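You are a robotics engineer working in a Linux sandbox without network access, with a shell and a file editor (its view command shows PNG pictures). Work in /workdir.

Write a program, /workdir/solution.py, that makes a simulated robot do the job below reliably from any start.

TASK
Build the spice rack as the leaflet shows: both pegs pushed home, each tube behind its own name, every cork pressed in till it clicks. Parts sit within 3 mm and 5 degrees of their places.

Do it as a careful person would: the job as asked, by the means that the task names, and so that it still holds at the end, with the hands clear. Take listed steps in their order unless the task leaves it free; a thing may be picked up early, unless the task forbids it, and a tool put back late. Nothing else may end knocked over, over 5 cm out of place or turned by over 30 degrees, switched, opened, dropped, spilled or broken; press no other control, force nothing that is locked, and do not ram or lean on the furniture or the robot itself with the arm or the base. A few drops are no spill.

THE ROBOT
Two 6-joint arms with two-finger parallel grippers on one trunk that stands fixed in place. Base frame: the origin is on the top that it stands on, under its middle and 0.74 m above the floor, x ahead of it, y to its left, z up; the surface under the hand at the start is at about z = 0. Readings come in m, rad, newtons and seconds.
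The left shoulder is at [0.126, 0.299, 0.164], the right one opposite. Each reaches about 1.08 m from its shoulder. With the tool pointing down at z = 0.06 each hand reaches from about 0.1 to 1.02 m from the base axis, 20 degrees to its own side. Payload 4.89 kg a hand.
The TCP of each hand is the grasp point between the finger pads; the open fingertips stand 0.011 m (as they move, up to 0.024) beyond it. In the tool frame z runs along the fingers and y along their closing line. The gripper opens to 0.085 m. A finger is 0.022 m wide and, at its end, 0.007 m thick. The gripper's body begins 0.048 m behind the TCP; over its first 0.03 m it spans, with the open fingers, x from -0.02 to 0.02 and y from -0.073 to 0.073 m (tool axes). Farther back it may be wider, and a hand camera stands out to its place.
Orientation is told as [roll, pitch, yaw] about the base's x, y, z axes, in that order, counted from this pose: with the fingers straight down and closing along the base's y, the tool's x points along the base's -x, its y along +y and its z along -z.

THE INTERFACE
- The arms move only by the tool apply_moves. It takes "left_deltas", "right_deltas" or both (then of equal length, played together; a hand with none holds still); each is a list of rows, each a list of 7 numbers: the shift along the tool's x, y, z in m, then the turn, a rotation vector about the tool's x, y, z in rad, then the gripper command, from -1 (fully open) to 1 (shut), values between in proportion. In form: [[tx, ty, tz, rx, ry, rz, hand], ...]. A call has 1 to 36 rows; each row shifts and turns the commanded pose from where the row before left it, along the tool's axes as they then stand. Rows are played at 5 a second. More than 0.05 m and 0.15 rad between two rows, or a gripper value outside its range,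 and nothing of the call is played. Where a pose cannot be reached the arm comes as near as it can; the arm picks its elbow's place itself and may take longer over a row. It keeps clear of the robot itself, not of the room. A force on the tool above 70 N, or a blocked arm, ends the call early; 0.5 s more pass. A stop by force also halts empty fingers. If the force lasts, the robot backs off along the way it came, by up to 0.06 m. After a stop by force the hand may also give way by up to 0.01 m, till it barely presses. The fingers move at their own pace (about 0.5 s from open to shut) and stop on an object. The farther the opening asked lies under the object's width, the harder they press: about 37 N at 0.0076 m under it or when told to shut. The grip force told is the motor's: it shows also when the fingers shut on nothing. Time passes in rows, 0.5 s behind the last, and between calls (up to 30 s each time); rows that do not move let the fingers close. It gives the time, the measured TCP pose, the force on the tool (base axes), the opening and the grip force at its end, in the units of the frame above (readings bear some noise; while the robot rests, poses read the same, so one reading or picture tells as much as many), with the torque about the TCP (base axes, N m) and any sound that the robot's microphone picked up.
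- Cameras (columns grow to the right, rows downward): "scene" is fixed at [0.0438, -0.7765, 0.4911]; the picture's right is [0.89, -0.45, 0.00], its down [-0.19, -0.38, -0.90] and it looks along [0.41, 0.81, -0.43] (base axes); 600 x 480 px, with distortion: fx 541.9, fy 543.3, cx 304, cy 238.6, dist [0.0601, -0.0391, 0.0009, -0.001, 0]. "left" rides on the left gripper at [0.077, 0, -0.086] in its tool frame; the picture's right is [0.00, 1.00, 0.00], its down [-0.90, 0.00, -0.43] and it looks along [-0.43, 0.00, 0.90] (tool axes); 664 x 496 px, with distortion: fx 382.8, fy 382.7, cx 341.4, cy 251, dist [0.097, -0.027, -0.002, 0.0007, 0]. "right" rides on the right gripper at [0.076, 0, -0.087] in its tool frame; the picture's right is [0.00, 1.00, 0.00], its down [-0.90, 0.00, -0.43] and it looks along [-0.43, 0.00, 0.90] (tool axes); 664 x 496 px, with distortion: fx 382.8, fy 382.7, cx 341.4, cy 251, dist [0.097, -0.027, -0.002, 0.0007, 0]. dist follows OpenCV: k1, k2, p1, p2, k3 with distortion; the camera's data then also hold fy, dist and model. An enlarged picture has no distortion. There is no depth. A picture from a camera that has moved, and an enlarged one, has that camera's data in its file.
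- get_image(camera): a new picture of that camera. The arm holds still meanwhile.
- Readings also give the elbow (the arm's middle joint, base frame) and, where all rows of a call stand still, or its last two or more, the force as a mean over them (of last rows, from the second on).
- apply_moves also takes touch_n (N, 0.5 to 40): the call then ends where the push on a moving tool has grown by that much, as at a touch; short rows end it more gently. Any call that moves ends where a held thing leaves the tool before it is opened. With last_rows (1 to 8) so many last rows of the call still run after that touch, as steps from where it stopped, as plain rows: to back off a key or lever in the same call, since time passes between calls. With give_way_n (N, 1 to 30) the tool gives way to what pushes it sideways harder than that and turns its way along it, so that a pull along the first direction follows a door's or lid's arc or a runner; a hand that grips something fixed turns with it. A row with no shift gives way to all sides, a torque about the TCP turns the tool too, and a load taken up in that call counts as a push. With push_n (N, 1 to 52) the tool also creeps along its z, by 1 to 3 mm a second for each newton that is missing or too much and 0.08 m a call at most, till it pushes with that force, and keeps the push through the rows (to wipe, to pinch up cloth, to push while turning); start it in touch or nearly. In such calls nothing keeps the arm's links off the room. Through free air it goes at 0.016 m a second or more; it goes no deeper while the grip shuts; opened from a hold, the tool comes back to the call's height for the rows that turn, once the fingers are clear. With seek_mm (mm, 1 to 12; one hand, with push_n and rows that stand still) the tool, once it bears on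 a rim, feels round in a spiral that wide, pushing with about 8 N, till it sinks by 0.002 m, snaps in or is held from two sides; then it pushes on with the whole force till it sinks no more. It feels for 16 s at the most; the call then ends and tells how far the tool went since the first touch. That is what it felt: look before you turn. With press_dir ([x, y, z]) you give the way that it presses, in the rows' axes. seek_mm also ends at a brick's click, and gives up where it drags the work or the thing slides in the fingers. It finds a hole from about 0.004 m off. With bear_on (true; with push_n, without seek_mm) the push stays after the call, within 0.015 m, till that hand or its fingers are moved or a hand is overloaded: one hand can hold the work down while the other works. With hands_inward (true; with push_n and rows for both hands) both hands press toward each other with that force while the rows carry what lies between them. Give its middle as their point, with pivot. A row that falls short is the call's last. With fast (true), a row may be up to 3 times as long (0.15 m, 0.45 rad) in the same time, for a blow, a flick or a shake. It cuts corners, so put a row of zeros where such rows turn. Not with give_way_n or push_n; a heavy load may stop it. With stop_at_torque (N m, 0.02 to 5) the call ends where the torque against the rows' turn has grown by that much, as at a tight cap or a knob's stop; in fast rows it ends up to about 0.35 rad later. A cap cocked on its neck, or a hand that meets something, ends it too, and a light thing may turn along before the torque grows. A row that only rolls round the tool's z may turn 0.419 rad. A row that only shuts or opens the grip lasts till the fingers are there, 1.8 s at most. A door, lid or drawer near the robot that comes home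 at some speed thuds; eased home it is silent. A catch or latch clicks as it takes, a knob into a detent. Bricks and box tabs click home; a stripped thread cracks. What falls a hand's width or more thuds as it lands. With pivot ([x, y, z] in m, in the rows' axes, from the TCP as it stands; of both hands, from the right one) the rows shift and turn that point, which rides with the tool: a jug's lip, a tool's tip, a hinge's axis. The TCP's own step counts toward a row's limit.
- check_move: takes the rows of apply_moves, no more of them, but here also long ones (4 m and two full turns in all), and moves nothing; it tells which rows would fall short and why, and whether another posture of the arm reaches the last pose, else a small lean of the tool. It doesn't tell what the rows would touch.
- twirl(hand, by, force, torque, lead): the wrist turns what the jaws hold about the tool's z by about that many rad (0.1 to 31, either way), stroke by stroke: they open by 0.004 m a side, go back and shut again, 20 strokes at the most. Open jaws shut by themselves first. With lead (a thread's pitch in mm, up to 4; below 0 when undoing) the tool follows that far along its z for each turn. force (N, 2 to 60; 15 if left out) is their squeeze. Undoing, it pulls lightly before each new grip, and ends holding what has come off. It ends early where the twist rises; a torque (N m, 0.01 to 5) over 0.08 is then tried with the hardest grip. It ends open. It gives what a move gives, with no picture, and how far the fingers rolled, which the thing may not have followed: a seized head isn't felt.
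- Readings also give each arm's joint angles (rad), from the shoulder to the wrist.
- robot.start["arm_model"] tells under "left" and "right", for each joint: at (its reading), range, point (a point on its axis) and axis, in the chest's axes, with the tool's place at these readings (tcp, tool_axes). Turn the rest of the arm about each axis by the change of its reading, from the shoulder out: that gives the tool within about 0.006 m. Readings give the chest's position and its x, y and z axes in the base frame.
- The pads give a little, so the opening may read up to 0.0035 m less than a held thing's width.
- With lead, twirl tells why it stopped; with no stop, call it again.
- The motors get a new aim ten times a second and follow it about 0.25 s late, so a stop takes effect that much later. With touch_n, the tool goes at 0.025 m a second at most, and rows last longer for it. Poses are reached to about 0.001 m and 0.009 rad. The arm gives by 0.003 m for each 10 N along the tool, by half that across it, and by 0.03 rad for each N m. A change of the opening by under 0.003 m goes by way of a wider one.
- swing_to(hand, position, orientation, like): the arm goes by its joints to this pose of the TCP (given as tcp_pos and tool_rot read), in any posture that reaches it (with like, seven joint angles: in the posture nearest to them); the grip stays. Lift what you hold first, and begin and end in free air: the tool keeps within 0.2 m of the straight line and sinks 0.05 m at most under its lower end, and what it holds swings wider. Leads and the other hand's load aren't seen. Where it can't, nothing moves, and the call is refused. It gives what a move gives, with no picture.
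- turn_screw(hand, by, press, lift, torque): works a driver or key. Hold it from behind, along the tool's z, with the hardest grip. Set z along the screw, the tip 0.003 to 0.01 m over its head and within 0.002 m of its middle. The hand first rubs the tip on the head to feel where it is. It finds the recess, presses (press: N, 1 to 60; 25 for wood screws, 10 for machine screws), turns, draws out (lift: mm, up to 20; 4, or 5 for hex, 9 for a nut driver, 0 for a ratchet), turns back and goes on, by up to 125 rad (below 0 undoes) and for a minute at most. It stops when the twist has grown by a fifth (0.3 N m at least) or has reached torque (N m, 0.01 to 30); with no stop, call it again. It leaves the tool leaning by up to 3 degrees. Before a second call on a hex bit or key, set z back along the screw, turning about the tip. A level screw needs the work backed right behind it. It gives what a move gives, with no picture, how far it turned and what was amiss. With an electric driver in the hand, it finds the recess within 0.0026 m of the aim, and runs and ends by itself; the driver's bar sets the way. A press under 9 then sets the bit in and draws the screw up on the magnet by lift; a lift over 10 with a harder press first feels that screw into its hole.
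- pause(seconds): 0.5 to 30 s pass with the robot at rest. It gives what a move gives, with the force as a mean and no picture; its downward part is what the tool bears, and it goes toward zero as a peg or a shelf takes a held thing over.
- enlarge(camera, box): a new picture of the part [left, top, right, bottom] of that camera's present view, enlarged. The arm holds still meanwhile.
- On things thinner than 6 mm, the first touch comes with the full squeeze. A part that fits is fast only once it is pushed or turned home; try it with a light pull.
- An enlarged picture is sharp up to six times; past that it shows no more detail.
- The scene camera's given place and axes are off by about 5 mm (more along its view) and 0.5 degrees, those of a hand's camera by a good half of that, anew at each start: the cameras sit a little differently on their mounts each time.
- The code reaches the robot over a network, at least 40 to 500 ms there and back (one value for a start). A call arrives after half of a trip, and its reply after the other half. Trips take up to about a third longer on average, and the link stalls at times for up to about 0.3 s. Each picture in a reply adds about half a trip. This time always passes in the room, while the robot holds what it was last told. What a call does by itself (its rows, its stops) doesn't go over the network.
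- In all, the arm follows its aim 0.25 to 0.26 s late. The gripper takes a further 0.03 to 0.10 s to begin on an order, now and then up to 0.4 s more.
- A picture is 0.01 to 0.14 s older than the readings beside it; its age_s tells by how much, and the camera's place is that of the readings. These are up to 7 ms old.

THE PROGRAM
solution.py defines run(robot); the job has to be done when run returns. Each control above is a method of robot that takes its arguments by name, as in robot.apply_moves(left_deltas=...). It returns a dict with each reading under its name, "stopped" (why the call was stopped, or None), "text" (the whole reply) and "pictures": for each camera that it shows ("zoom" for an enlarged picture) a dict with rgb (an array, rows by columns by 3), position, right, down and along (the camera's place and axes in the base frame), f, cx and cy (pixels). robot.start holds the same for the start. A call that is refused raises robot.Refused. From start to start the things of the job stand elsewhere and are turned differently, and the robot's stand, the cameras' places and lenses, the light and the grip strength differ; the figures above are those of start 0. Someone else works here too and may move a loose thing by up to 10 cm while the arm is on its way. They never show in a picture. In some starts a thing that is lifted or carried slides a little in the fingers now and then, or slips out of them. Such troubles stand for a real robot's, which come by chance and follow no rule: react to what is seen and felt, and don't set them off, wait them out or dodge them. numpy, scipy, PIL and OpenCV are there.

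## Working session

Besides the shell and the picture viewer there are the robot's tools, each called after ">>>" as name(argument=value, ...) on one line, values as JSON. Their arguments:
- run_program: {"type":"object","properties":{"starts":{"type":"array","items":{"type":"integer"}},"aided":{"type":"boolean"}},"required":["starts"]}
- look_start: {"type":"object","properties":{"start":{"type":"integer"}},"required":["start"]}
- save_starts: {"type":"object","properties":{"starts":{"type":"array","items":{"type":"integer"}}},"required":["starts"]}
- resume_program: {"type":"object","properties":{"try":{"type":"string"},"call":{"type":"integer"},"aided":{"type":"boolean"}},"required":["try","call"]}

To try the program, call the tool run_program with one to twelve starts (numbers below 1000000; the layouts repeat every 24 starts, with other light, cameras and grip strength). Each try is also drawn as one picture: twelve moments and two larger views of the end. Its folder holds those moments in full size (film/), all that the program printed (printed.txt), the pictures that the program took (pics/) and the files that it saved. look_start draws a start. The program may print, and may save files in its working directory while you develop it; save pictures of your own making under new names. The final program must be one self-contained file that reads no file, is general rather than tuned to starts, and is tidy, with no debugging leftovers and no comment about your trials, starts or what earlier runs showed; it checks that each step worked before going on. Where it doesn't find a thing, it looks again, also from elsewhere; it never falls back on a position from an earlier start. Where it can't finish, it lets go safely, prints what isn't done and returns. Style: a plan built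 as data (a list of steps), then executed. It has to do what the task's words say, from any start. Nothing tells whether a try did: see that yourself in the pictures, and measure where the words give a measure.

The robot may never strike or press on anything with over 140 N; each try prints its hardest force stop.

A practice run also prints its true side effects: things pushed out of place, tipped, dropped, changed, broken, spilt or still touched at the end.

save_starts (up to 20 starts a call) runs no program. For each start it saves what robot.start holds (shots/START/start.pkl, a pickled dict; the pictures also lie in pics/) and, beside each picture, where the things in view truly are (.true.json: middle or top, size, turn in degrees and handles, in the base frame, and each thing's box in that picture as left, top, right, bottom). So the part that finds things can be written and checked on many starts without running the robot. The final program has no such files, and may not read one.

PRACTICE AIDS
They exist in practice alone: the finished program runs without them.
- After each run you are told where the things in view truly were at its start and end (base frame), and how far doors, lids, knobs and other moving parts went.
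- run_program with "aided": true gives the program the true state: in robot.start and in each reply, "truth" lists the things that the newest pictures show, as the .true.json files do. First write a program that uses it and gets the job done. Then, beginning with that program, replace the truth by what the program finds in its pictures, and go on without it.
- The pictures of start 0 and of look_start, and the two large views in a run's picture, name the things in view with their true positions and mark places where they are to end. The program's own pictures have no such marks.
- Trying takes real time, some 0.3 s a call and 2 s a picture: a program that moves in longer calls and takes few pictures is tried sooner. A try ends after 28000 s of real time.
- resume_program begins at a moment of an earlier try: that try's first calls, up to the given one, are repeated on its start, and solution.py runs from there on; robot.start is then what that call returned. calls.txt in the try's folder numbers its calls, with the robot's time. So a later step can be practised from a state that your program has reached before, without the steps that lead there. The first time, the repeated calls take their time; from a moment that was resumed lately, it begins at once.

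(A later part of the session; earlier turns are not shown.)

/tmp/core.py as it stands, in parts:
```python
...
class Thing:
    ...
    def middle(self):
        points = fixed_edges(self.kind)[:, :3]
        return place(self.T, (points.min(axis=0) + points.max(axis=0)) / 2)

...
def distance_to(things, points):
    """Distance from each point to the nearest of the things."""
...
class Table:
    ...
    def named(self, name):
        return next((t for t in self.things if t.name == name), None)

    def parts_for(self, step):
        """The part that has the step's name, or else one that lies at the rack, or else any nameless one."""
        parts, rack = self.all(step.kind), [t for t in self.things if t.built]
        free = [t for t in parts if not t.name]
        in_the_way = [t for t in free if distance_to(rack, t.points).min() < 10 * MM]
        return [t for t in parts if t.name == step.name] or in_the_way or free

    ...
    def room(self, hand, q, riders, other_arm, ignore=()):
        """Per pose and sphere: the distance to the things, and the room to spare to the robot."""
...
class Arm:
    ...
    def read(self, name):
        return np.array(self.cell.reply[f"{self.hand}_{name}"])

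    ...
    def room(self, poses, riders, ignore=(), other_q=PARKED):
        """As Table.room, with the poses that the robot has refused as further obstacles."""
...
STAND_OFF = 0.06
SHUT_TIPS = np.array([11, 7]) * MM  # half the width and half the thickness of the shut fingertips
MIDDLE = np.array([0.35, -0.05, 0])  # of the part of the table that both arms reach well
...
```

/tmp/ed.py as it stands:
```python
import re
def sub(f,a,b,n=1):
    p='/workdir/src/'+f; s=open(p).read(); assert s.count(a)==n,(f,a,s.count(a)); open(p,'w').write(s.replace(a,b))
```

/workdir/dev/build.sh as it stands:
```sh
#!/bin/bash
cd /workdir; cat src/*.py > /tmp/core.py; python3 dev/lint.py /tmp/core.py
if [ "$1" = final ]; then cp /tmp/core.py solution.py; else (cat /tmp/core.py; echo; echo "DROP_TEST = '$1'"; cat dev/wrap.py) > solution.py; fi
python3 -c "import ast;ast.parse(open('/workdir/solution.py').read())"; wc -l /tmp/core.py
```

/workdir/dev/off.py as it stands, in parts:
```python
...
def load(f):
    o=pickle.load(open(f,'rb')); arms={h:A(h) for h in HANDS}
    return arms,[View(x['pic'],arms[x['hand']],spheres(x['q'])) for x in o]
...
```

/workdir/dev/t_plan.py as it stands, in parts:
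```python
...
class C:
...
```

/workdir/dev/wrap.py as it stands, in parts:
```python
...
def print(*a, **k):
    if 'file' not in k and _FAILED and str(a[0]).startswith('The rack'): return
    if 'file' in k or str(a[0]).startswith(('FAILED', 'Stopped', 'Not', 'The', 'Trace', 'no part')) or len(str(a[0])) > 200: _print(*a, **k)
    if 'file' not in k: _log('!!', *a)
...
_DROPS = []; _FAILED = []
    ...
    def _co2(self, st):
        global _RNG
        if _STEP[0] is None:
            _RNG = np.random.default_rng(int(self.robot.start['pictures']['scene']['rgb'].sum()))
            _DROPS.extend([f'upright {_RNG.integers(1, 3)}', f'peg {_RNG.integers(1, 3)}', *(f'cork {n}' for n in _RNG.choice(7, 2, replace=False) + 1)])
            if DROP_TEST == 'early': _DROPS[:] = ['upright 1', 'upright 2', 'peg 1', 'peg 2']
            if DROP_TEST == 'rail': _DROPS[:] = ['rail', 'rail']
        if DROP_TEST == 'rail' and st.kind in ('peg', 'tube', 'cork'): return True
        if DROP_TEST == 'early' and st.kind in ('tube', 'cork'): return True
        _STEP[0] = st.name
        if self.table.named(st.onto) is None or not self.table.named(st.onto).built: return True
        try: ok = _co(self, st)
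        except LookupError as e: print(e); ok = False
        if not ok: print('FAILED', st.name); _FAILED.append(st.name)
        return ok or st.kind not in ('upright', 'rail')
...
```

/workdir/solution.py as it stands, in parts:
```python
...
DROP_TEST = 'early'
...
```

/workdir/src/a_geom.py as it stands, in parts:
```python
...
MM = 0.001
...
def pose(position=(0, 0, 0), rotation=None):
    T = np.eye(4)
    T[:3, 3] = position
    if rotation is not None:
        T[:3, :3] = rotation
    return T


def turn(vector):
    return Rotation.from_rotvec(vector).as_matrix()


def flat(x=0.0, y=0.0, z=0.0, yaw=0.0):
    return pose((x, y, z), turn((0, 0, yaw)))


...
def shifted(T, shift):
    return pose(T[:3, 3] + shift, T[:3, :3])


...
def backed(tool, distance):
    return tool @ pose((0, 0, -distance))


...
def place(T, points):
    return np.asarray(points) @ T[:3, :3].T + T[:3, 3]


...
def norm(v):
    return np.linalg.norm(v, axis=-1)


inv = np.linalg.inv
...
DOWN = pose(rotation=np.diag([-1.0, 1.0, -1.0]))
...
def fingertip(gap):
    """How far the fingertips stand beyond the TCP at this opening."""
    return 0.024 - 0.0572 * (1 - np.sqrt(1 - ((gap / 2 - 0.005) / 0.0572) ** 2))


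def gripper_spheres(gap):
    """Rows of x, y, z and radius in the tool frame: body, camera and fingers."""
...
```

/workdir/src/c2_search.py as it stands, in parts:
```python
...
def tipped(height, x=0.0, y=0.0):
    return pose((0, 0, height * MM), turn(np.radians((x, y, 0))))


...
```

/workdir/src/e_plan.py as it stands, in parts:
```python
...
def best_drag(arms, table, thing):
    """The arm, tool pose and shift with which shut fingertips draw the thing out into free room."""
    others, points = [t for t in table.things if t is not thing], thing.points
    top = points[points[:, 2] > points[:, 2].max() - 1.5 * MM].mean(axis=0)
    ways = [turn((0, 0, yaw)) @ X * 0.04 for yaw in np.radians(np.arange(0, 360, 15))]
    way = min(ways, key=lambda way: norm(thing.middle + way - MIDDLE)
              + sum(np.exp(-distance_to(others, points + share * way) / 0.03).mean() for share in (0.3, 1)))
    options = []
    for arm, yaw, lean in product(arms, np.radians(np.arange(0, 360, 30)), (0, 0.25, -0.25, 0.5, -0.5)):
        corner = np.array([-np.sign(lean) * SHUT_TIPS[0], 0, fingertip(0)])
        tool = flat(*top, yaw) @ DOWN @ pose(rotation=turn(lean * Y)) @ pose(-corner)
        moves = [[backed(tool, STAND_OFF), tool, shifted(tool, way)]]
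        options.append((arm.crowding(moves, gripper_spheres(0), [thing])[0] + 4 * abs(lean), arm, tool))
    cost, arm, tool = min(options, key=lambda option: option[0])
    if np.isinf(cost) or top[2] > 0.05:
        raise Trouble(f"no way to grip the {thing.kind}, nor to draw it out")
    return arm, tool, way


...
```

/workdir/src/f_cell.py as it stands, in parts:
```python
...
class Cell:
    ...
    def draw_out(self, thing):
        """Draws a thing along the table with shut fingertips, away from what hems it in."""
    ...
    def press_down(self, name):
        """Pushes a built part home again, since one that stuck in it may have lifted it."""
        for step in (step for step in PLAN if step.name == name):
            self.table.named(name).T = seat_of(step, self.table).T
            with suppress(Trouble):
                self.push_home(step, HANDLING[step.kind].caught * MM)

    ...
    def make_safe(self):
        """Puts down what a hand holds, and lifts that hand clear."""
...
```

>>> run_program(starts=[278,281,284,285,286,287], aided=true)

```text
start 278: the program ran to its end; ended at 609 s after 306 calls; force stops 0; side effects: none; picture: runs/036_start278/film.png
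truly, at the start (base frame, m): slate plinth middle [0.298, 0.119, 0.012], turned -88.0 degrees; oak upright middle [0.22, -0.125, 0.051], turned -18.0 degrees; walnut peg middle [0.468, 0.231, 0.008], turned 6.0 degrees; oak upright middle [0.472, -0.026, 0.051], turned -129.0 degrees; walnut peg middle [0.478, 0.066, 0.008], turned -118.0 degrees; oak rail middle [0.395, 0.099, 0.007], turned -87.0 degrees; red pepper tube middle [0.303, 0.432, 0.073], turned -75.0 degrees; oregano tube middle [0.352, 0.472, 0.073], turned -75.0 degrees; turmeric tube middle [0.289, 0.484, 0.073], turned -75.0 degrees; cajun tube middle [0.339, 0.525, 0.073], turned -75.0 degrees; garlic tube middle [0.276, 0.536, 0.073], turned -75.0 degrees; cayenne tube middle [0.317, 0.379, 0.073], turned -75.0 degrees; curry tube middle [0.366, 0.42, 0.073], turned -75.0 degrees; cork stopper middle [0.497, -0.159, 0.013], turned -102.0 degrees; cork stopper middle [0.167, 0.037, 0.013], turned 33.0 degrees; cork stopper middle [0.51, -0.088, 0.013], turned -11.0 degrees
truly, at the end (base frame, m): slate plinth middle [0.298, 0.118, 0.012], turned -88.0 degrees; oak upright middle [0.314, -0.039, 0.061], turned -88.0 degrees; walnut peg middle [0.3, -0.04, 0.094], turned -88.0 degrees; oak upright middle [0.305, 0.276, 0.061], turned -88.0 degrees; walnut peg middle [0.291, 0.276, 0.094], turned 92.0 degrees; oak rail middle [0.309, 0.119, 0.083], turned -88.0 degrees; red pepper tube middle [0.303, 0.432, 0.073], turned -75.0 degrees; oregano tube middle [0.352, 0.472, 0.073], turned -75.0 degrees; turmeric tube middle [0.289, 0.484, 0.073], turned -75.0 degrees; cajun tube middle [0.339, 0.525, 0.073], turned -75.0 degrees; garlic tube middle [0.276, 0.536, 0.073], turned -75.0 degrees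; cayenne tube middle [0.317, 0.379, 0.073], turned -75.0 degrees; curry tube middle [0.366, 0.42, 0.073], turned -75.0 degrees; cork stopper middle [0.497, -0.159, 0.013], turned -102.0 degrees; cork stopper middle [0.167, 0.037, 0.013], turned 33.0 degrees; cork stopper middle [0.51, -0.088, 0.013], turned -11.0 degrees
The rack is built.
real 1021s cpu 171s calls 306 pics 53

start 281: the program ran to its end; ended at 1084 s after 457 calls; force stops 0; side effects: none; picture: runs/036_start281/film.png
truly, at the start (base frame, m): slate plinth middle [0.214, 0.086, 0.012], turned -86.0 degrees; oak upright middle [0.208, -0.357, 0.051], turned 122.0 degrees; walnut peg middle [0.463, 0.158, 0.008], turned 170.0 degrees; oak upright middle [0.422, -0.429, 0.051], turned -152.0 degrees; walnut peg middle [0.471, -0.12, 0.008], turned -157.0 degrees; oak rail middle [0.399, 0.01, 0.007], turned -86.0 degrees; red pepper tube middle [0.366, 0.305, 0.073], turned -68.0 degrees; oregano tube middle [0.409, 0.353, 0.073], turned -68.0 degrees; turmeric tube middle [0.345, 0.355, 0.073], turned -68.0 degrees; cajun tube middle [0.389, 0.403, 0.073], turned -68.0 degrees; garlic tube middle [0.325, 0.405, 0.073], turned -68.0 degrees; cayenne tube middle [0.386, 0.256, 0.073], turned -68.0 degrees; curry tube middle [0.43, 0.303, 0.073], turned -68.0 degrees; cork stopper middle [0.275, -0.14, 0.013], turned 137.0 degrees; cork stopper middle [0.196, -0.216, 0.013], turned -51.0 degrees; cork stopper middle [0.317, -0.088, 0.013], turned -103.0 degrees
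truly, at the end (base frame, m): slate plinth middle [0.214, 0.086, 0.012], turned -86.0 degrees; oak upright middle [0.236, -0.07, 0.061], turned -86.0 degrees; walnut peg middle [0.2, 0.244, 0.094], turned -86.0 degrees; oak upright middle [0.214, 0.245, 0.061], turned -86.0 degrees; walnut peg middle [0.27, 0.069, 0.008], turned -97.0 degrees; oak rail middle [0.225, 0.088, 0.083], turned -86.0 degrees; red pepper tube middle [0.366, 0.305, 0.073], turned -68.0 degrees; oregano tube middle [0.409, 0.353, 0.073], turned -68.0 degrees; turmeric tube middle [0.345, 0.355, 0.073], turned -68.0 degrees; cajun tube middle [0.389, 0.403, 0.073], turned -68.0 degrees; garlic tube middle [0.325, 0.405, 0.073], turned -68.0 degrees; cayenne tube middle [0.386, 0.256, 0.073], turned -68.0 degrees; curry tube middle [0.43, 0.303, 0.073], turned -68.0 degrees; cork stopper middle [0.275, -0.14, 0.013], turned 137.0 degrees; cork stopper middle [0.196, -0.216, 0.013], turned -51.0 degrees; cork stopper middle [0.317, -0.088, 0.013], turned -103.0 degrees
FAILED peg 2
real 1611s cpu 346s calls 457 pics 101

start 284: the program ran to its end; ended at 630 s after 288 calls; force stops 0; side effects: none; picture: runs/036_start284/film.png
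truly, at the start (base frame, m): slate plinth middle [0.191, 0.095, 0.012], turned 87.0 degrees; oak upright middle [0.208, -0.275, 0.051], turned -20.0 degrees; walnut peg middle [0.453, 0.098, 0.008], turned 21.0 degrees; oak upright middle [0.617, -0.26, 0.051], turned 158.0 degrees; walnut peg middle [0.477, -0.064, 0.008], turned 34.0 degrees; oak rail middle [0.362, -0.017, 0.007], turned -97.0 degrees; red pepper tube middle [0.361, 0.296, 0.073], turned -80.0 degrees; oregano tube middle [0.413, 0.332, 0.073], turned -80.0 degrees; turmeric tube middle [0.352, 0.349, 0.073], turned -80.0 degrees; cajun tube middle [0.404, 0.385, 0.073], turned -80.0 degrees; garlic tube middle [0.342, 0.402, 0.073], turned -80.0 degrees; cayenne tube middle [0.37, 0.242, 0.073], turned -80.0 degrees; curry tube middle [0.422, 0.279, 0.073], turned -80.0 degrees; cork stopper middle [0.365, -0.341, 0.013], turned 1.0 degrees; cork stopper middle [0.402, -0.448, 0.013], turned 87.0 degrees; cork stopper middle [0.222, -0.127, 0.013], turned -156.0 degrees
truly, at the end (base frame, m): slate plinth middle [0.191, 0.095, 0.012], turned 87.0 degrees; oak upright middle [0.187, 0.253, 0.061], turned -92.0 degrees; walnut peg middle [0.201, 0.252, 0.094], turned 88.0 degrees; oak upright middle [0.173, -0.063, 0.061], turned -92.0 degrees; walnut peg middle [0.187, -0.064, 0.094], turned -92.0 degrees; oak rail middle [0.18, 0.095, 0.083], turned -92.0 degrees; red pepper tube middle [0.361, 0.296, 0.073], turned -80.0 degrees; oregano tube middle [0.413, 0.332, 0.073], turned -80.0 degrees; turmeric tube middle [0.352, 0.349, 0.073], turned -80.0 degrees; cajun tube middle [0.404, 0.385, 0.073], turned -80.0 degrees; garlic tube middle [0.342, 0.402, 0.073], turned -80.0 degrees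; cayenne tube middle [0.37, 0.242, 0.073], turned -80.0 degrees; curry tube middle [0.422, 0.279, 0.073], turned -80.0 degrees; cork stopper middle [0.365, -0.341, 0.013], turned 1.0 degrees; cork stopper middle [0.402, -0.448, 0.013], turned 87.0 degrees; cork stopper middle [0.222, -0.127, 0.013], turned -156.0 degrees
The rack is built.
real 998s cpu 148s calls 288 pics 51

start 285: the program ran to its end; ended at 1475 s after 635 calls; force stops 0; side effects: none; picture: runs/036_start285/film.png
truly, at the start (base frame, m): slate plinth middle [0.306, 0.108, 0.012], turned -87.0 degrees; oak upright middle [0.475, -0.331, 0.051], turned -98.0 degrees; walnut peg middle [0.473, 0.248, 0.008], turned -143.0 degrees; oak upright middle [0.269, -0.282, 0.022], turned 106.0 degrees; walnut peg middle [0.465, 0.013, 0.008], turned -149.0 degrees; oak rail middle [0.4, 0.085, 0.007], turned -91.0 degrees; red pepper tube middle [0.407, 0.374, 0.073], turned -90.0 degrees; oregano tube middle [0.465, 0.401, 0.073], turned -90.0 degrees; turmeric tube middle [0.407, 0.428, 0.073], turned -90.0 degrees; cajun tube middle [0.464, 0.455, 0.073], turned -90.0 degrees; garlic tube middle [0.406, 0.482, 0.073], turned -90.0 degrees; cayenne tube middle [0.407, 0.32, 0.073], turned -90.0 degrees; curry tube middle [0.465, 0.347, 0.073], turned -90.0 degrees; cork stopper middle [0.207, 0.124, 0.013], turned -119.0 degrees; cork stopper middle [0.125, -0.125, 0.013], turned 10.0 degrees; cork stopper middle [0.123, -0.306, 0.013], turned -13.0 degrees
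truly, at the end (base frame, m): slate plinth middle [0.306, 0.108, 0.012], turned -87.0 degrees; oak upright middle [0.309, 0.267, 0.061], turned -87.0 degrees; walnut peg middle [0.295, 0.266, 0.094], turned -87.0 degrees; oak upright middle [0.325, -0.049, 0.061], turned -88.0 degrees; walnut peg middle [0.37, -0.016, 0.023], turned -34.0 degrees; oak rail middle [0.317, 0.109, 0.083], turned -87.0 degrees; red pepper tube middle [0.407, 0.374, 0.073], turned -90.0 degrees; oregano tube middle [0.465, 0.401, 0.073], turned -90.0 degrees; turmeric tube middle [0.407, 0.428, 0.073], turned -90.0 degrees; cajun tube middle [0.464, 0.455, 0.073], turned -90.0 degrees; garlic tube middle [0.406, 0.482, 0.073], turned -90.0 degrees; cayenne tube middle [0.407, 0.32, 0.073], turned -90.0 degrees; curry tube middle [0.465, 0.347, 0.073], turned -90.0 degrees; cork stopper middle [0.207, 0.124, 0.013], turned -119.0 degrees; cork stopper middle [0.125, -0.125, 0.013], turned 10.0 degrees; cork stopper middle [0.166, -0.221, 0.013], turned -6.0 degrees
no part for peg 2 was found
FAILED peg 2
real 2232s cpu 599s calls 635 pics 136

start 286: the program ran to its end; ended at 1291 s after 445 calls; force stops 0; side effects: none; picture: runs/036_start286/film.png
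truly, at the start (base frame, m): slate plinth middle [0.254, 0.118, 0.012], turned -87.0 degrees; oak upright middle [0.36, -0.371, 0.051], turned 14.0 degrees; walnut peg middle [0.439, 0.224, 0.008], turned 25.0 degrees; oak upright middle [0.596, -0.158, 0.051], turned -157.0 degrees; walnut peg middle [0.448, 0.028, 0.008], turned -19.0 degrees; oak rail middle [0.347, 0.117, 0.007], turned -90.0 degrees; red pepper tube middle [0.378, 0.404, 0.073], turned -82.0 degrees; oregano tube middle [0.432, 0.438, 0.073], turned -82.0 degrees; turmeric tube middle [0.37, 0.457, 0.073], turned -82.0 degrees; cajun tube middle [0.424, 0.492, 0.073], turned -82.0 degrees; garlic tube middle [0.363, 0.511, 0.073], turned -82.0 degrees; cayenne tube middle [0.385, 0.35, 0.073], turned -82.0 degrees; curry tube middle [0.439, 0.385, 0.073], turned -82.0 degrees; cork stopper middle [0.282, -0.245, 0.013], turned -134.0 degrees; cork stopper middle [0.425, -0.299, 0.013], turned 23.0 degrees; cork stopper middle [0.111, -0.222, 0.013], turned -176.0 degrees
truly, at the end (base frame, m): slate plinth middle [0.254, 0.118, 0.012], turned -87.0 degrees; oak upright middle [0.256, 0.276, 0.061], turned 93.0 degrees; walnut peg middle [0.439, 0.224, 0.008], turned 25.0 degrees; oak upright middle [0.662, -0.135, 0.011], turned -90.0 degrees; walnut peg middle [0.448, 0.028, 0.008], turned -19.0 degrees; oak rail middle [0.347, 0.117, 0.007], turned -90.0 degrees; red pepper tube middle [0.378, 0.404, 0.073], turned -82.0 degrees; oregano tube middle [0.432, 0.438, 0.073], turned -82.0 degrees; turmeric tube middle [0.37, 0.457, 0.073], turned -82.0 degrees; cajun tube middle [0.424, 0.492, 0.073], turned -82.0 degrees; garlic tube middle [0.363, 0.511, 0.073], turned -82.0 degrees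; cayenne tube middle [0.385, 0.35, 0.073], turned -82.0 degrees; curry tube middle [0.439, 0.385, 0.073], turned -82.0 degrees; cork stopper middle [0.282, -0.245, 0.013], turned -134.0 degrees; cork stopper middle [0.425, -0.299, 0.013], turned 23.0 degrees; cork stopper middle [0.111, -0.222, 0.013], turned -176.0 degrees
FAILED upright 2
Not done: upright 2, rail, peg 1, peg 2, tube 1, tube 2, tube 3, tube 4, tube 5, tube 6, tube 7, cork 1, cork 2, cork 3, cork 4, cork 5, cork 6, cork 7
real 2343s cpu 1040s calls 445 pics 121

start 287: the program ran to its end; ended at 710 s after 321 calls; force stops 0; side effects: none; picture: runs/036_start287/film.png
truly, at the start (base frame, m): slate plinth middle [0.301, 0.108, 0.012], turned -91.0 degrees; oak upright middle [0.301, -0.208, 0.051], turned 149.0 degrees; walnut peg middle [0.46, 0.11, 0.008], turned 63.0 degrees; oak upright middle [0.358, -0.187, 0.051], turned -85.0 degrees; walnut peg middle [0.473, -0.049, 0.008], turned 179.0 degrees; oak rail middle [0.387, 0.109, 0.007], turned -90.0 degrees; red pepper tube middle [0.339, 0.443, 0.073], turned -112.0 degrees; oregano tube middle [0.403, 0.446, 0.073], turned -112.0 degrees; turmeric tube middle [0.36, 0.493, 0.073], turned -112.0 degrees; cajun tube middle [0.423, 0.496, 0.073], turned -112.0 degrees; garlic tube middle [0.38, 0.543, 0.073], turned -112.0 degrees; cayenne tube middle [0.319, 0.393, 0.073], turned -112.0 degrees; curry tube middle [0.383, 0.396, 0.073], turned -112.0 degrees; cork stopper middle [0.359, -0.334, 0.013], turned -172.0 degrees; cork stopper middle [0.147, -0.055, 0.013], turned -178.0 degrees; cork stopper middle [0.166, 0.05, 0.013], turned -131.0 degrees
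truly, at the end (base frame, m): slate plinth middle [0.301, 0.108, 0.012], turned -91.0 degrees; oak upright middle [0.308, -0.05, 0.061], turned -91.0 degrees; walnut peg middle [0.295, -0.05, 0.094], turned -91.0 degrees; oak upright middle [0.315, 0.266, 0.061], turned -91.0 degrees; walnut peg middle [0.301, 0.266, 0.094], turned -91.0 degrees; oak rail middle [0.312, 0.108, 0.083], turned -91.0 degrees; red pepper tube middle [0.339, 0.443, 0.073], turned -112.0 degrees; oregano tube middle [0.403, 0.446, 0.073], turned -112.0 degrees; turmeric tube middle [0.36, 0.493, 0.073], turned -112.0 degrees; cajun tube middle [0.423, 0.496, 0.073], turned -112.0 degrees; garlic tube middle [0.38, 0.543, 0.073], turned -112.0 degrees; cayenne tube middle [0.319, 0.393, 0.073], turned -112.0 degrees; curry tube middle [0.383, 0.396, 0.073], turned -112.0 degrees; cork stopper middle [0.359, -0.334, 0.013], turned -172.0 degrees; cork stopper middle [0.147, -0.055, 0.013], turned -178.0 degrees; cork stopper middle [0.166, 0.05, 0.013], turned -131.0 degrees
The rack is built.
real 1082s cpu 190s calls 321 pics 60
```

```bash
cd /workdir; python3 dev/sum.py 036_start281 036_start285 036_start286 | cut -c1-1100; for s in 281 285 286; do echo $s; grep '^pick' runs/036_start$s/log.txt | tail -8 | cut -c1-80; done
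```

```text
# 036_start281 upright 1@56 R !!! INJECT upright 1 row 7/31 at [ 463. - thud !the upright slipped out of the fingers R s0.1 o0.1 | upright 2@98 L !!! INJECT upright 2 row 6/18 at [ 239. - thud !the upright slipped out of the fingers L/135 s0.4 R/45 s0.1 R s-0.1 o1.0 | peg 1@206 R !the peg is not where it was R !!! INJECT peg 1 row 15/22 at [292. 148.  thud !the peg slipped out of the fingers R s13.1 o13.2 PT o-0.4 | peg 2@270 R !!! INJECT peg 2 row 8/13 at [247.  -3. 1 !the peg slipped out of the fingers DRAG !no way to grip the peg, nor to draw it o DRAG !no way to grip the peg, nor to draw it o DRAG !no way to grip the peg, nor to draw it o DRAG !no way to grip the peg, nor to draw it o DRAG !no way to grip the peg, nor to draw it o oNone DRAG !no way to grip the peg, nor to draw it o DRAG !no way to grip the peg, nor to draw it o oNone oNone oNone DRAG !no way to grip the peg, nor to draw it o !!! FAILED peg 2
# 036_start285 upright 1@56 R !!! INJECT upright 1 row 25/27 at [311. 2 !the upright slipped out of the fingers L rim rim s0.6 o1.2 | upright 2@113 L/90 !!! INJECT upright 2 row 5/18 at [ 255. - thud !the upright slipped out of the fingers chk chk chk DRAG !the left arm would meet the robot's body chk chk chk DRAG !the left arm would meet the robot's body DRAG !the upright could not be gripped where i R/45 s0.5 L rim rim rim rim rim s18.0 !stopped 18 mm short of its seat HOLDv40[0.5, -0.2, 18.1, -3.3, 1.1, 1.2] s-0.2 o1.6 | peg 1@281 R !no room to grip the peg that way R !the peg is not where it was R/8 !!! INJECT peg 1 row 2/17 at [460. 263. 1 !the peg slipped out of the fingers R s14.7 o16.1 PT o-0.4 | peg 2@355 L !!! INJECT peg 2 row 21/25 at [398.  -7.  !the peg slipped out of the fingers oNone DRAG !no way to grip the peg, nor to draw it o DRAG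 !no way to grip the peg, nor to draw it o DRAG !no way to grip the peg, nor to draw it o oNone oNone oNone oNone DRAG !no way to grip the peg, nor to draw it o oNone oNone oNone oNone oNone !!! no part for peg 2 was found !!! FAILED peg 2
# 036_start286 upright 1@56 R !!! INJECT upright 1 row 25/29 at [257. 2 thud !the upright slipped out of the fingers R s-0.3 o0.2 | upright 2@101 R !!! INJECT upright 2 row 5/23 at [ 597. - thud !the upright slipped out of the fingers DRAG !no way to grip the upright, nor to draw  DRAG !no way to grip the upright, nor to draw  DRAG !no way to grip the upright, nor to draw  DRAG !no way to grip the upright, nor to draw  oNone oNone DRAG !no way to grip the upright, nor to draw  oNone DRAG !no way to grip the upright, nor to draw  oNone oNone oNone oNone DRAG !no way to grip the upright, nor to draw  oNone oNone oNone oNone DRAG !no way to grip the upright, nor to draw  !!! FAILED upright 2 !upright 2, rail, peg 1, peg 2, tube 1, t
281
pick-drag peg [269.   68.4   8. ]
pick-drag peg [267.8  70.    8. ]
pick-drag peg [265.8  63.4  25.9]
pick-drag peg [267.9  69.7   8. ]
pick-drag peg [265.7  63.5  26. ]
pick-drag peg [268.6  69.4   8. ]
pick-drag peg [235.  160.1  31.9]
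pick-drag peg [268.9  69.5   8. ]
285
pick peg  at [437.9  43.9   8. ] right cost 0.7 lean 0 call 289
pick peg  at [473.8 248.9   8. ] right cost 2.4 lean 8 call 306
pick peg  at [483.4 239.9   8. ] right cost 1.1 lean 0 call 330
pick peg  at [466.3  13.4   8. ] left cost 2.8 lean 0 call 359
pick-drag peg [371.1 -19.2  21.1]
pick-drag peg [367.8 -17.4  18.9]
pick-drag peg [377.1 308.9  32.1]
pick-drag peg [368.2 -15.6  17.4]
286
pick-drag upright [ 662.7 -135.1    9. ]
pick-drag upright [ 662.5 -135.3    9. ]
pick-drag upright [ 662.5 -135.2    9. ]
pick-drag upright [ 662.5 -135.3    9. ]
pick-drag upright [ 662.2 -135.3    9. ]
pick-drag upright [ 662.6 -134.6    9. ]
pick-drag upright [ 665.2 -127.6   50.5]
pick-drag upright [ 663.2 -134.8    9. ]
```

```bash
cd /workdir; sed -n '1,/def sim/p' dev/t_plan.py | cut -c1-200; cat > /tmp/t_drag.py <<'EOF'
import sys; sys.argv=sys.argv[:1]
exec(open('/workdir/dev/t_plan.py').read().split('def sim')[0])
import glob
np.set_printoptions(precision=1,suppress=True,linewidth=170)
CASES=[]
for name,stepname,kind,xy in (('036_start281','peg 2','peg',(.269,.069)),('036_start285','peg 2','peg',(.37,-.017)),('036_start286','upright 2','upright',(.662,-.135)),('033_start257','peg 2','peg',(.274,-.042))):
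    rec=pickle.load(open(glob.glob(f'/workdir/runs/{name}*')[0]+'/rec.pkl','rb'))
    sts=[r for r in rec if r[0]=='state']; st=[s for s in sts if s[1]==stepname][0]
    Ts=[f[4] for f in rec if f[0]=='fit' and f[2]==kind and norm(Thing(kind,f[4]).middle[:2]-xy)<.012]
    Ts+=[T for s in sts for k,T,n,b in s[3] if k==kind and norm(Thing(kind,T).middle[:2]-xy)<.012]
    c=C(); tb=c.table; tb.things=[Thing(*t) for t in st[3] if t[0]!=kind or t[3]]; tb.low,tb.high=st[5],st[6]
    if not Ts:
        P=tb.named('plinth').T
        T={'036_start281':flat(.27,.069,.008,np.radians(-97-90)),'036_start285':None,'036_start286':flat(.662,-.135,0,np.radians(0))@tipped(9,y=90)@pose((0,0,-.0505))}.get(name)
        if T is None: print(name,'no pose'); continue
        Ts=[T]
    th=Thing(kind,Ts[0]); tb.things.append(th); CASES.append((name,c,th,stepname))
    print(name,len(Ts),th.middle*1e3,'in plinth frame',place(inv(tb.named('plinth').T),th.middle)*1e3,'gap',{t.kind:round(distance_to([t],th.points).min()*1e3) for t in tb.things if t is not th and distance_to([t],th.points).min()<.06},tb.high)
pickle.dump([(n,[(t.kind,t.T,t.name,t.built) for t in c.table.things],c.table.low,c.table.high,s) for n,c,th,s in CASES],open('/tmp/dragcases.pkl','wb'))
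EOF
python3 /tmp/t_drag.py
```

```text
exec(open('/workdir/dev/off.py').read())
for f in ('d_arm','e_plan'): exec(compile(open(f'/workdir/src/{f}.py').read(),f,'exec'))
N=['red pepper','oregano','turmeric','cajun','garlic','cayenne','curry']
class C:
    def __init__(s):
        s.table=Table(); s.arms=[Arm(s,h) for h in HANDS]; s.dice=np.random.default_rng(0); s.reply={}
        for a in s.arms: s.set(a,forward(a.hand,PARKED)[0][0]); s.reply[a.hand+'_finger_gap']=.085
    def set(s,a,T): s.reply[a.hand+'_tcp_pos']=T[:3,3]; s.reply[a.hand+'_tool_rot']=Rotation.from_matrix((T@inv(DOWN))[:3,:3]).as_euler('xyz')
    def go(s,a,T):
        try: n=len(a.route(T))
        except Trouble: n=0
        s.set(a,T); return {0:'!',3:'',4:'v'}[n]
def sim(s):
036_start281 1 [270.   68.9   8. ] in plinth frame [20.9 53.5  8. ] gap {'plinth': 2} [0.7 0.6]
036_start285 no pose
036_start286 1 [ 662. -135.    9.] in plinth frame [273.5 393.5   9. ] gap {'leaflet': 53} [0.7 0.7]
033_start257 no pose
```

```bash
cd /workdir; cat > /tmp/t_drag2.py <<'EOF'
import sys; sys.argv=sys.argv[:1]
exec(open('/workdir/dev/t_plan.py').read().split('def sim')[0])
np.set_printoptions(precision=1,suppress=True,linewidth=170)
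for name,things,low,high,stepname in pickle.load(open('/tmp/dragcases.pkl','rb')):
    c=C(); tb=c.table; tb.things=[Thing(*t) for t in things]; tb.low,tb.high=low,high; thing=tb.things[-1]
    others, points = tb.things[:-1], thing.points
    top = points[points[:, 2] > points[:, 2].max() - 1.5 * MM].mean(axis=0)
    ways = [turn((0, 0, yaw)) @ X * 0.04 for yaw in np.radians(np.arange(0, 360, 15))]
    way = min(ways, key=lambda way: norm(thing.middle + way - MIDDLE) + sum(np.exp(-distance_to(others, points + share * way) / 0.03).mean() for share in (0.3, 1)))
    print(name,'top',top*1e3,'way',way*1e3,high*1e3)
    R=[]
    for arm, yaw, lean in product(c.arms, np.radians(np.arange(0, 360, 30)), (0, 0.25, -0.25, 0.5, -0.5,.75,-.75)):
        corner = np.array([-np.sign(lean) * SHUT_TIPS[0], 0, fingertip(0)])
        tool = flat(*top, yaw) @ DOWN @ pose(rotation=turn(lean * Y)) @ pose(-corner)
        S=gripper_spheres(0)
        th,ro=arm.room([backed(tool, STAND_OFF), tool, shifted(tool, way)],S,[thing])
        if ro.min()>.002:
            i,j=np.unravel_index(th.argmin(),th.shape); n=th.shape[1]-len(S)
            R.append((round(th.min()*1e3,1),arm.hand,round(np.degrees(yaw)),lean,int(i),(S[j-n]*1e3).round().tolist() if j>=n else int(j)))
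    for r in sorted(R,reverse=True)[:5]: print('  ',r)
EOF
python3 /tmp/t_drag2.py
```

```text
036_start281 top [272.4  88.9  15.7] way [40.  0.  0.] [744. 590.]
   (np.float64(3.8), 'right', 180, -0.75, 1, [-7.0, 4.0, 20.0, 4.0])
   (np.float64(3.8), 'right', 0, 0.75, 1, [7.0, -4.0, 20.0, 4.0])
   (np.float64(3.8), 'left', 180, -0.75, 1, [-7.0, 4.0, 20.0, 4.0])
   (np.float64(3.8), 'left', 0, 0.75, 1, [7.0, -4.0, 20.0, 4.0])
   (np.float64(3.7), 'right', 330, 0.75, 1, [7.0, -4.0, 20.0, 4.0])
036_start286 top [ 658.4 -135.    18. ] way [ -0. -40.   0.] [740. 690.]
   (np.float64(-3.3), 'right', 240, 0.75, 2, [0.0, 48.0, -72.0, 22.0])
   (np.float64(-3.3), 'right', 60, -0.75, 2, [0.0, -48.0, -72.0, 22.0])
   (np.float64(-3.3), 'left', 240, 0.75, 1, [0.0, 48.0, -72.0, 22.0])
   (np.float64(-3.3), 'left', 60, -0.75, 1, [0.0, -48.0, -72.0, 22.0])
   (np.float64(-6.2), 'right', 210, 0.75, 1, [0.0, -48.0, -72.0, 22.0])
```

```bash
cd /workdir; python3 - <<'EOF'
import sys; sys.path.insert(0,'/tmp')
from ed import sub
sub('e_plan.py','''    for arm, yaw, lean in product(arms, np.radians(np.arange(0, 360, 30)), (0, 0.25, -0.25, 0.5, -0.5)):''','''    for arm, yaw, lean in product(arms, np.radians(np.arange(0, 360, 30)), np.linspace(-0.75, 0.75, 7)):''')
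EOF
ls /tmp/found*.pkl | wc -l; (timeout 500 python3 dev/t_drop.py peg 40 1 near > /tmp/d1.txt 2>&1 & timeout 500 python3 dev/t_drop.py cork 40 2 near > /tmp/d2.txt 2>&1; wait); cut -c1-100 /tmp/d1.txt /tmp/d2.txt
```

```text
23
20 peg 2 1 [146. 294.] d9 1s  none
34 peg 1 0 [358.  87.] d10 2s  drag l0.7/0w16 drag
5 peg 1 0 [354. 220.] d5 2s  drag r0.6/0w16 drag
22 peg 1 0 [238. 323.] d5 2s  drag r1.1/0w16 drag
22 peg 1 1 [344. 344.] d8 1s  none
5 peg 1 1 [357. 149.] d10 1s  none
4 peg 1 0 [331.  94.] d5 3s  drag r2.6/15w16 drag
6 peg 1 0 [338. 218.] d4 3s  drag l0.8/0w16 drag
18 peg 1 1 [ 97. -70.] d7 1s  none
26 peg 1 1 [377. 164.] d4 1s  none
Counter({'ok': 30, 'none': 5, 'drag': 5})
5 cork 5 3 [ 465. -124.] d3 6s  drag l3.4/45w26 r0.2/0w26 drag
3 cork 2 3 [ 221. -164.] d3 4s  drag l2.7/30w26 drag
34 cork 4 3 [ 240. -137.] d2 5s  drag r2.6/30w26 drag
8 cork 7 2 [531. -81.] d0 8s  drag l1.9/90w26 l3.5/45w26 loop
13 cork 7 3 [ 374. -231.] d12 4s  drag r1.6/15w26 drag
21 cork 4 2 [262. -47.] d2 4s  drag l3.5/45w26 r0.2/0w26 drag
16 cork 4 3 [ 415. -288.] d7 4s  drag r2.4/30w26 drag
Counter({'ok': 33, 'drag': 6, 'loop': 1})
```

```bash
cd /workdir; python3 - <<'EOF'
p='dev/wrap.py'; s=open(p).read()
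if "'drag'" not in s:
    s=s.replace("""        if DROP_TEST == 'rail' and st.kind""","""        if DROP_TEST == 'drag':
            _DROPS[:] = []
            if st.kind in ('tube', 'cork') and st.name[-1] != '1': return True
            if st.name in ('peg 2', 'cork 1'): self.press_down(st.onto)
            if st.name in ('peg 1', 'peg 2', 'cork 1'):
                ls = np.linspace; t = self.table.parts_for(st)[0]
                np.linspace = lambda a, b, *r, **k: np.array([-.75, .75]) if np.isscalar(a) and a == -0.75 else ls(a, b, *r, **k)
                try: self.draw_out(t)
                except Trouble as e: print('drag', e)
                np.linspace = ls; self.make_safe()
        if DROP_TEST == 'rail' and st.kind""")
    open(p,'w').write(s)
EOF
dev/build.sh drag
```

```text
long lines []
1827 /tmp/core.py
```

>>> run_program(starts=[288,289,290], aided=true)

```text
start 288: the program ran to its end; ended at 574 s after 297 calls; force stops 0; side effects: none; picture: runs/037_start288/film.png
truly, at the start (base frame, m): slate plinth middle [0.29, 0.102, 0.012], turned -89.0 degrees; oak upright middle [0.318, -0.203, 0.051], turned 105.0 degrees; walnut peg middle [0.472, 0.208, 0.008], turned 157.0 degrees; oak upright middle [0.305, -0.389, 0.051], turned -29.0 degrees; walnut peg middle [0.459, -0.06, 0.008], turned -107.0 degrees; oak rail middle [0.38, 0.086, 0.007], turned -91.0 degrees; red pepper tube middle [0.376, 0.415, 0.073], turned -84.0 degrees; oregano tube middle [0.431, 0.447, 0.073], turned -84.0 degrees; turmeric tube middle [0.371, 0.469, 0.073], turned -84.0 degrees; cajun tube middle [0.426, 0.501, 0.073], turned -84.0 degrees; garlic tube middle [0.365, 0.522, 0.073], turned -84.0 degrees; cayenne tube middle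 [0.381, 0.361, 0.073], turned -84.0 degrees; curry tube middle [0.436, 0.394, 0.073], turned -84.0 degrees; cork stopper middle [0.438, 0.11, 0.013], turned 73.0 degrees; cork stopper middle [0.531, -0.232, 0.013], turned 41.0 degrees; cork stopper middle [0.31, -0.273, 0.013], turned -142.0 degrees
truly, at the end (base frame, m): slate plinth middle [0.29, 0.102, 0.012], turned -89.0 degrees; oak upright middle [0.299, 0.26, 0.061], turned 91.0 degrees; walnut peg middle [0.284, 0.259, 0.094], turned -89.0 degrees; oak upright middle [0.304, -0.056, 0.061], turned 91.0 degrees; walnut peg middle [0.29, -0.057, 0.094], turned -89.0 degrees; oak rail middle [0.302, 0.102, 0.083], turned -89.0 degrees; red pepper tube middle [0.299, 0.221, 0.079], turned -89.0 degrees; oregano tube middle [0.431, 0.447, 0.073], turned -84.0 degrees; turmeric tube middle [0.371, 0.469, 0.073], turned -84.0 degrees; cajun tube middle [0.426, 0.501, 0.073], turned -84.0 degrees; garlic tube middle [0.365, 0.522, 0.073], turned -84.0 degrees; cayenne tube middle [0.381, 0.361, 0.073], turned -84.0 degrees; curry tube middle [0.436, 0.394, 0.073], turned -84.0 degrees; cork stopper middle [0.431, 0.095, 0.013], turned 94.0 degrees; cork stopper middle [0.531, -0.232, 0.013], turned 41.0 degrees; cork stopper middle [0.299, 0.221, 0.145], turned -92.0 degrees
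The rack is built.
real 796s cpu 96s calls 297 pics 48

start 289: the program ran to its end; ended at 635 s after 295 calls; force stops 0; side effects: none; picture: runs/037_start289/film.png
truly, at the start (base frame, m): slate plinth middle [0.235, 0.108, 0.012], turned -94.0 degrees; oak upright middle [0.452, -0.376, 0.051], turned -153.0 degrees; walnut peg middle [0.444, 0.216, 0.008], turned -164.0 degrees; oak upright middle [0.267, -0.299, 0.051], turned -23.0 degrees; walnut peg middle [0.446, 0.028, 0.008], turned -100.0 degrees; oak rail middle [0.361, 0.111, 0.007], turned -87.0 degrees; red pepper tube middle [0.408, 0.388, 0.073], turned -55.0 degrees; oregano tube middle [0.44, 0.443, 0.073], turned -55.0 degrees; turmeric tube middle [0.377, 0.433, 0.073], turned -55.0 degrees; cajun tube middle [0.41, 0.488, 0.073], turned -55.0 degrees; garlic tube middle [0.347, 0.477, 0.073], turned -55.0 degrees; cayenne tube middle [0.439, 0.344, 0.073], turned -55.0 degrees; curry tube middle [0.471, 0.399, 0.073], turned -55.0 degrees; cork stopper middle [0.539, -0.18, 0.013], turned -65.0 degrees; cork stopper middle [0.495, -0.064, 0.013], turned 97.0 degrees; cork stopper middle [0.263, -0.238, 0.013], turned 157.0 degrees
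truly, at the end (base frame, m): slate plinth middle [0.235, 0.108, 0.012], turned -94.0 degrees; oak upright middle [0.234, -0.05, 0.061], turned -94.0 degrees; walnut peg middle [0.244, 0.266, 0.094], turned -94.0 degrees; oak upright middle [0.258, 0.265, 0.061], turned 86.0 degrees; walnut peg middle [0.22, -0.049, 0.094], turned -94.0 degrees; oak rail middle [0.246, 0.107, 0.083], turned -94.0 degrees; red pepper tube middle [0.254, 0.226, 0.079], turned -94.0 degrees; oregano tube middle [0.44, 0.443, 0.073], turned -55.0 degrees; turmeric tube middle [0.377, 0.433, 0.073], turned -55.0 degrees; cajun tube middle [0.41, 0.488, 0.073], turned -55.0 degrees; garlic tube middle [0.347, 0.477, 0.073], turned -55.0 degrees; cayenne tube middle [0.439, 0.344, 0.073], turned -55.0 degrees; curry tube middle [0.471, 0.399, 0.073], turned -55.0 degrees; cork stopper middle [0.092, -0.231, 0.013], turned -180.0 degrees; cork stopper middle [0.254, 0.226, 0.145], turned -24.0 degrees; cork stopper middle [0.188, -0.219, 0.013], turned -59.0 degrees
The rack is built.
real 823s cpu 78s calls 295 pics 48

start 290: the program ran to its end; ended at 664 s after 338 calls; force stops 0; side effects: none; picture: runs/037_start290/film.png
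truly, at the start (base frame, m): slate plinth middle [0.288, 0.014, 0.012], turned -87.0 degrees; oak upright middle [0.198, -0.05, 0.051], turned 119.0 degrees; walnut peg middle [0.487, 0.058, 0.008], turned -79.0 degrees; walnut peg middle [0.468, -0.133, 0.008], turned -90.0 degrees; oak rail middle [0.385, -0.031, 0.007], turned 93.0 degrees; red pepper tube middle [0.409, 0.254, 0.073], turned -94.0 degrees; oregano tube middle [0.469, 0.278, 0.073], turned -94.0 degrees; turmeric tube middle [0.413, 0.308, 0.073], turned -94.0 degrees; cajun tube middle [0.472, 0.331, 0.073], turned -94.0 degrees; garlic tube middle [0.416, 0.362, 0.073], turned -94.0 degrees; cayenne tube middle [0.406, 0.2, 0.073], turned -94.0 degrees; curry tube middle [0.466, 0.224, 0.073], turned -94.0 degrees; cork stopper middle [0.193, 0.006, 0.013], turned 65.0 degrees; cork stopper middle [0.321, -0.521, 0.013], turned 59.0 degrees; cork stopper middle [0.51, -0.396, 0.013], turned 78.0 degrees; cork stopper middle [0.297, -0.297, 0.013], turned -26.0 degrees
truly, at the end (base frame, m): slate plinth middle [0.288, 0.014, 0.012], turned -87.0 degrees; oak upright middle [0.292, 0.172, 0.061], turned 92.0 degrees; walnut peg middle [0.277, 0.172, 0.094], turned -88.0 degrees; oak upright middle [0.306, -0.143, 0.061], turned 93.0 degrees; walnut peg middle [0.292, -0.144, 0.094], turned 3.0 degrees; oak rail middle [0.299, 0.014, 0.083], turned 93.0 degrees; red pepper tube middle [0.293, 0.134, 0.079], turned -87.0 degrees; oregano tube middle [0.469, 0.278, 0.073], turned -94.0 degrees; turmeric tube middle [0.413, 0.308, 0.073], turned -94.0 degrees; cajun tube middle [0.472, 0.331, 0.073], turned -94.0 degrees; garlic tube middle [0.416, 0.362, 0.073], turned -94.0 degrees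; cayenne tube middle [0.406, 0.2, 0.073], turned -94.0 degrees; curry tube middle [0.466, 0.224, 0.073], turned -94.0 degrees; cork stopper middle [0.179, -0.003, 0.013], turned 73.0 degrees; cork stopper middle [0.321, -0.521, 0.013], turned 59.0 degrees; cork stopper middle [0.51, -0.396, 0.013], turned 78.0 degrees
The rack is built.
real 899s cpu 109s calls 338 pics 52
```

```bash
cd /workdir; for s in 288 289 290; do echo $s; grep -E '^(pick-drag|pick (peg|cork)|   pushed|!!|== (peg|cork))' runs/037_start$s/log.txt | cut -c1-62 | paste -sd'|' | cut -c1-900; done
```

```text
288
pick-drag peg [459.2 -60.3   8. ]|== peg 1 call 139 t=249|pick peg  at [473.1 207.6   8. ] right cost 0.6 lean 0 call 15|   pushed True|   pushed True|pick-drag peg [427.1 -42.    8. ]|== peg 2 call 191 t=351|pick peg  at [429.  -31.6   8. ] right cost 2.7 lean 0 call 20|   pushed True|   pushed True|pick-drag cork [438.4 109.3  12.5]|== cork 1 call 264 t=489|pick cork  at [ 310.7 -273.2   12.5] left cost 0.2 lean 0 call|!! The rack is built.
289
pick-drag peg [446.1  27.2   8. ]|== peg 1 call 127 t=267|pick peg  at [443.6 214.2   8. ] right cost 1.1 lean 0 call 14|   pushed True|   pushed True|pick-drag peg [410.9  24.8   8. ]|== peg 2 call 192 t=401|pick peg  at [394.6   7.2   8. ] left cost 0.7 lean 0 call 204|   pushed True|   pushed True|pick-drag cork [  98.9 -245.    12.5]|== cork 1 call 262 t=553|pick cork  at [ 539.  -180.5   12.5] right cost 0.2 lean 0 cal|!! The rack is built.
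290
pick-drag peg [487.6  58.7   8. ]|== peg 1 call 147 t=265|pick peg  at [453.8  50.4   8. ] left cost 0.7 lean 0 call 159|   pushed True|   pushed True|pick-drag peg [ 469.  -132.9    8. ]|== peg 2 call 199 t=374|pick peg  at [449.8 -99.9   8. ] right cost 0.7 lean 0 call 21|!! peg 2: the peg slipped out of the fingers|pick peg  at [ 448.7 -112.7    8. ] right cost 0.7 lean 0 call|   pushed True|   pushed True|pick-drag cork [193.5   6.8  12.5]|== cork 1 call 307 t=584|pick cork  at [ 297.8 -296.6   12.5] left cost 0.2 lean 0 call|!! The rack is built.
```

```bash
cd /workdir; dev/build.sh final; cp solution.py /tmp/final_038.py; grep -n -i -E 'open\(|pickle|truth|debug|trial|DROP_TEST|start [0-9]' solution.py; grep -n 'print(' solution.py; grep -n '  # ' solution.py | sed 's/.*  # //' | paste -sd'|' | cut -c1-1800; md5sum solution.py
```

```text
long lines []
1827 /tmp/core.py
1716:            print(f"{step.name}: stopped {short / MM:.0f} mm short of its seat")
1805:                print(f"{step.name}: {trouble}")
1822:        print("Stopped:", trouble)
1827:    print("Not done: " + ", ".join(step.name for step in left) if left else "The rack is built.")
a point well within the right arm's reach|where, among the spheres, the one ends and the other begins|their rims are rounded, and are given as marks|by hand|views of it as it lies now|the shift that takes it off its place|a window frame and sill stand out of the front wall|where a thing that is missed now was last|metres per pixel|of the support that views give a thing|pale oak, dark walnut, or both pale and dark|a dropped wooden part may stay on these|wood is red|how far the arm gives for each newton|in the tool frame|the pose of the load in the tool frame|and the pose at which it was taken|how the camera sits off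 its given place|poses that the robot has said it cannot reach|an outstretched arm is inexact|no route begins at the end of a joint's range|point, closing axis, width, and how far the fingertips pass the point|turns about its z at which it looks the same|from its seat to places where the camera sees that seat|from its seat to where the way in begins|this near to its seat it stays in when let go|where the shut fingertips push it home|newtons, at which the way in ends|how far short of its seat the hand lets go|the support at which it counts as seen in its seat|a gripped peg would jam if it went all the way|half the width and half the thickness of the shut fingertips|of the part of the table that both arms reach well|the thing's pose in the tool frame|how the thing is turned in its seat, where it looks the same|its label is to face the way that the plinth's names do|where each camera stands, half a metre up, and the point of the table that it looks at|a part that stops farther than this from its goal has met a rim|the arm that works on the present step|of the plinth's patches, in the order of its pockets|---- finding things|---- taking and putting|the fingers cen
e8db7e550a8caf2297199dd9dcbc1114  solution.py
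```

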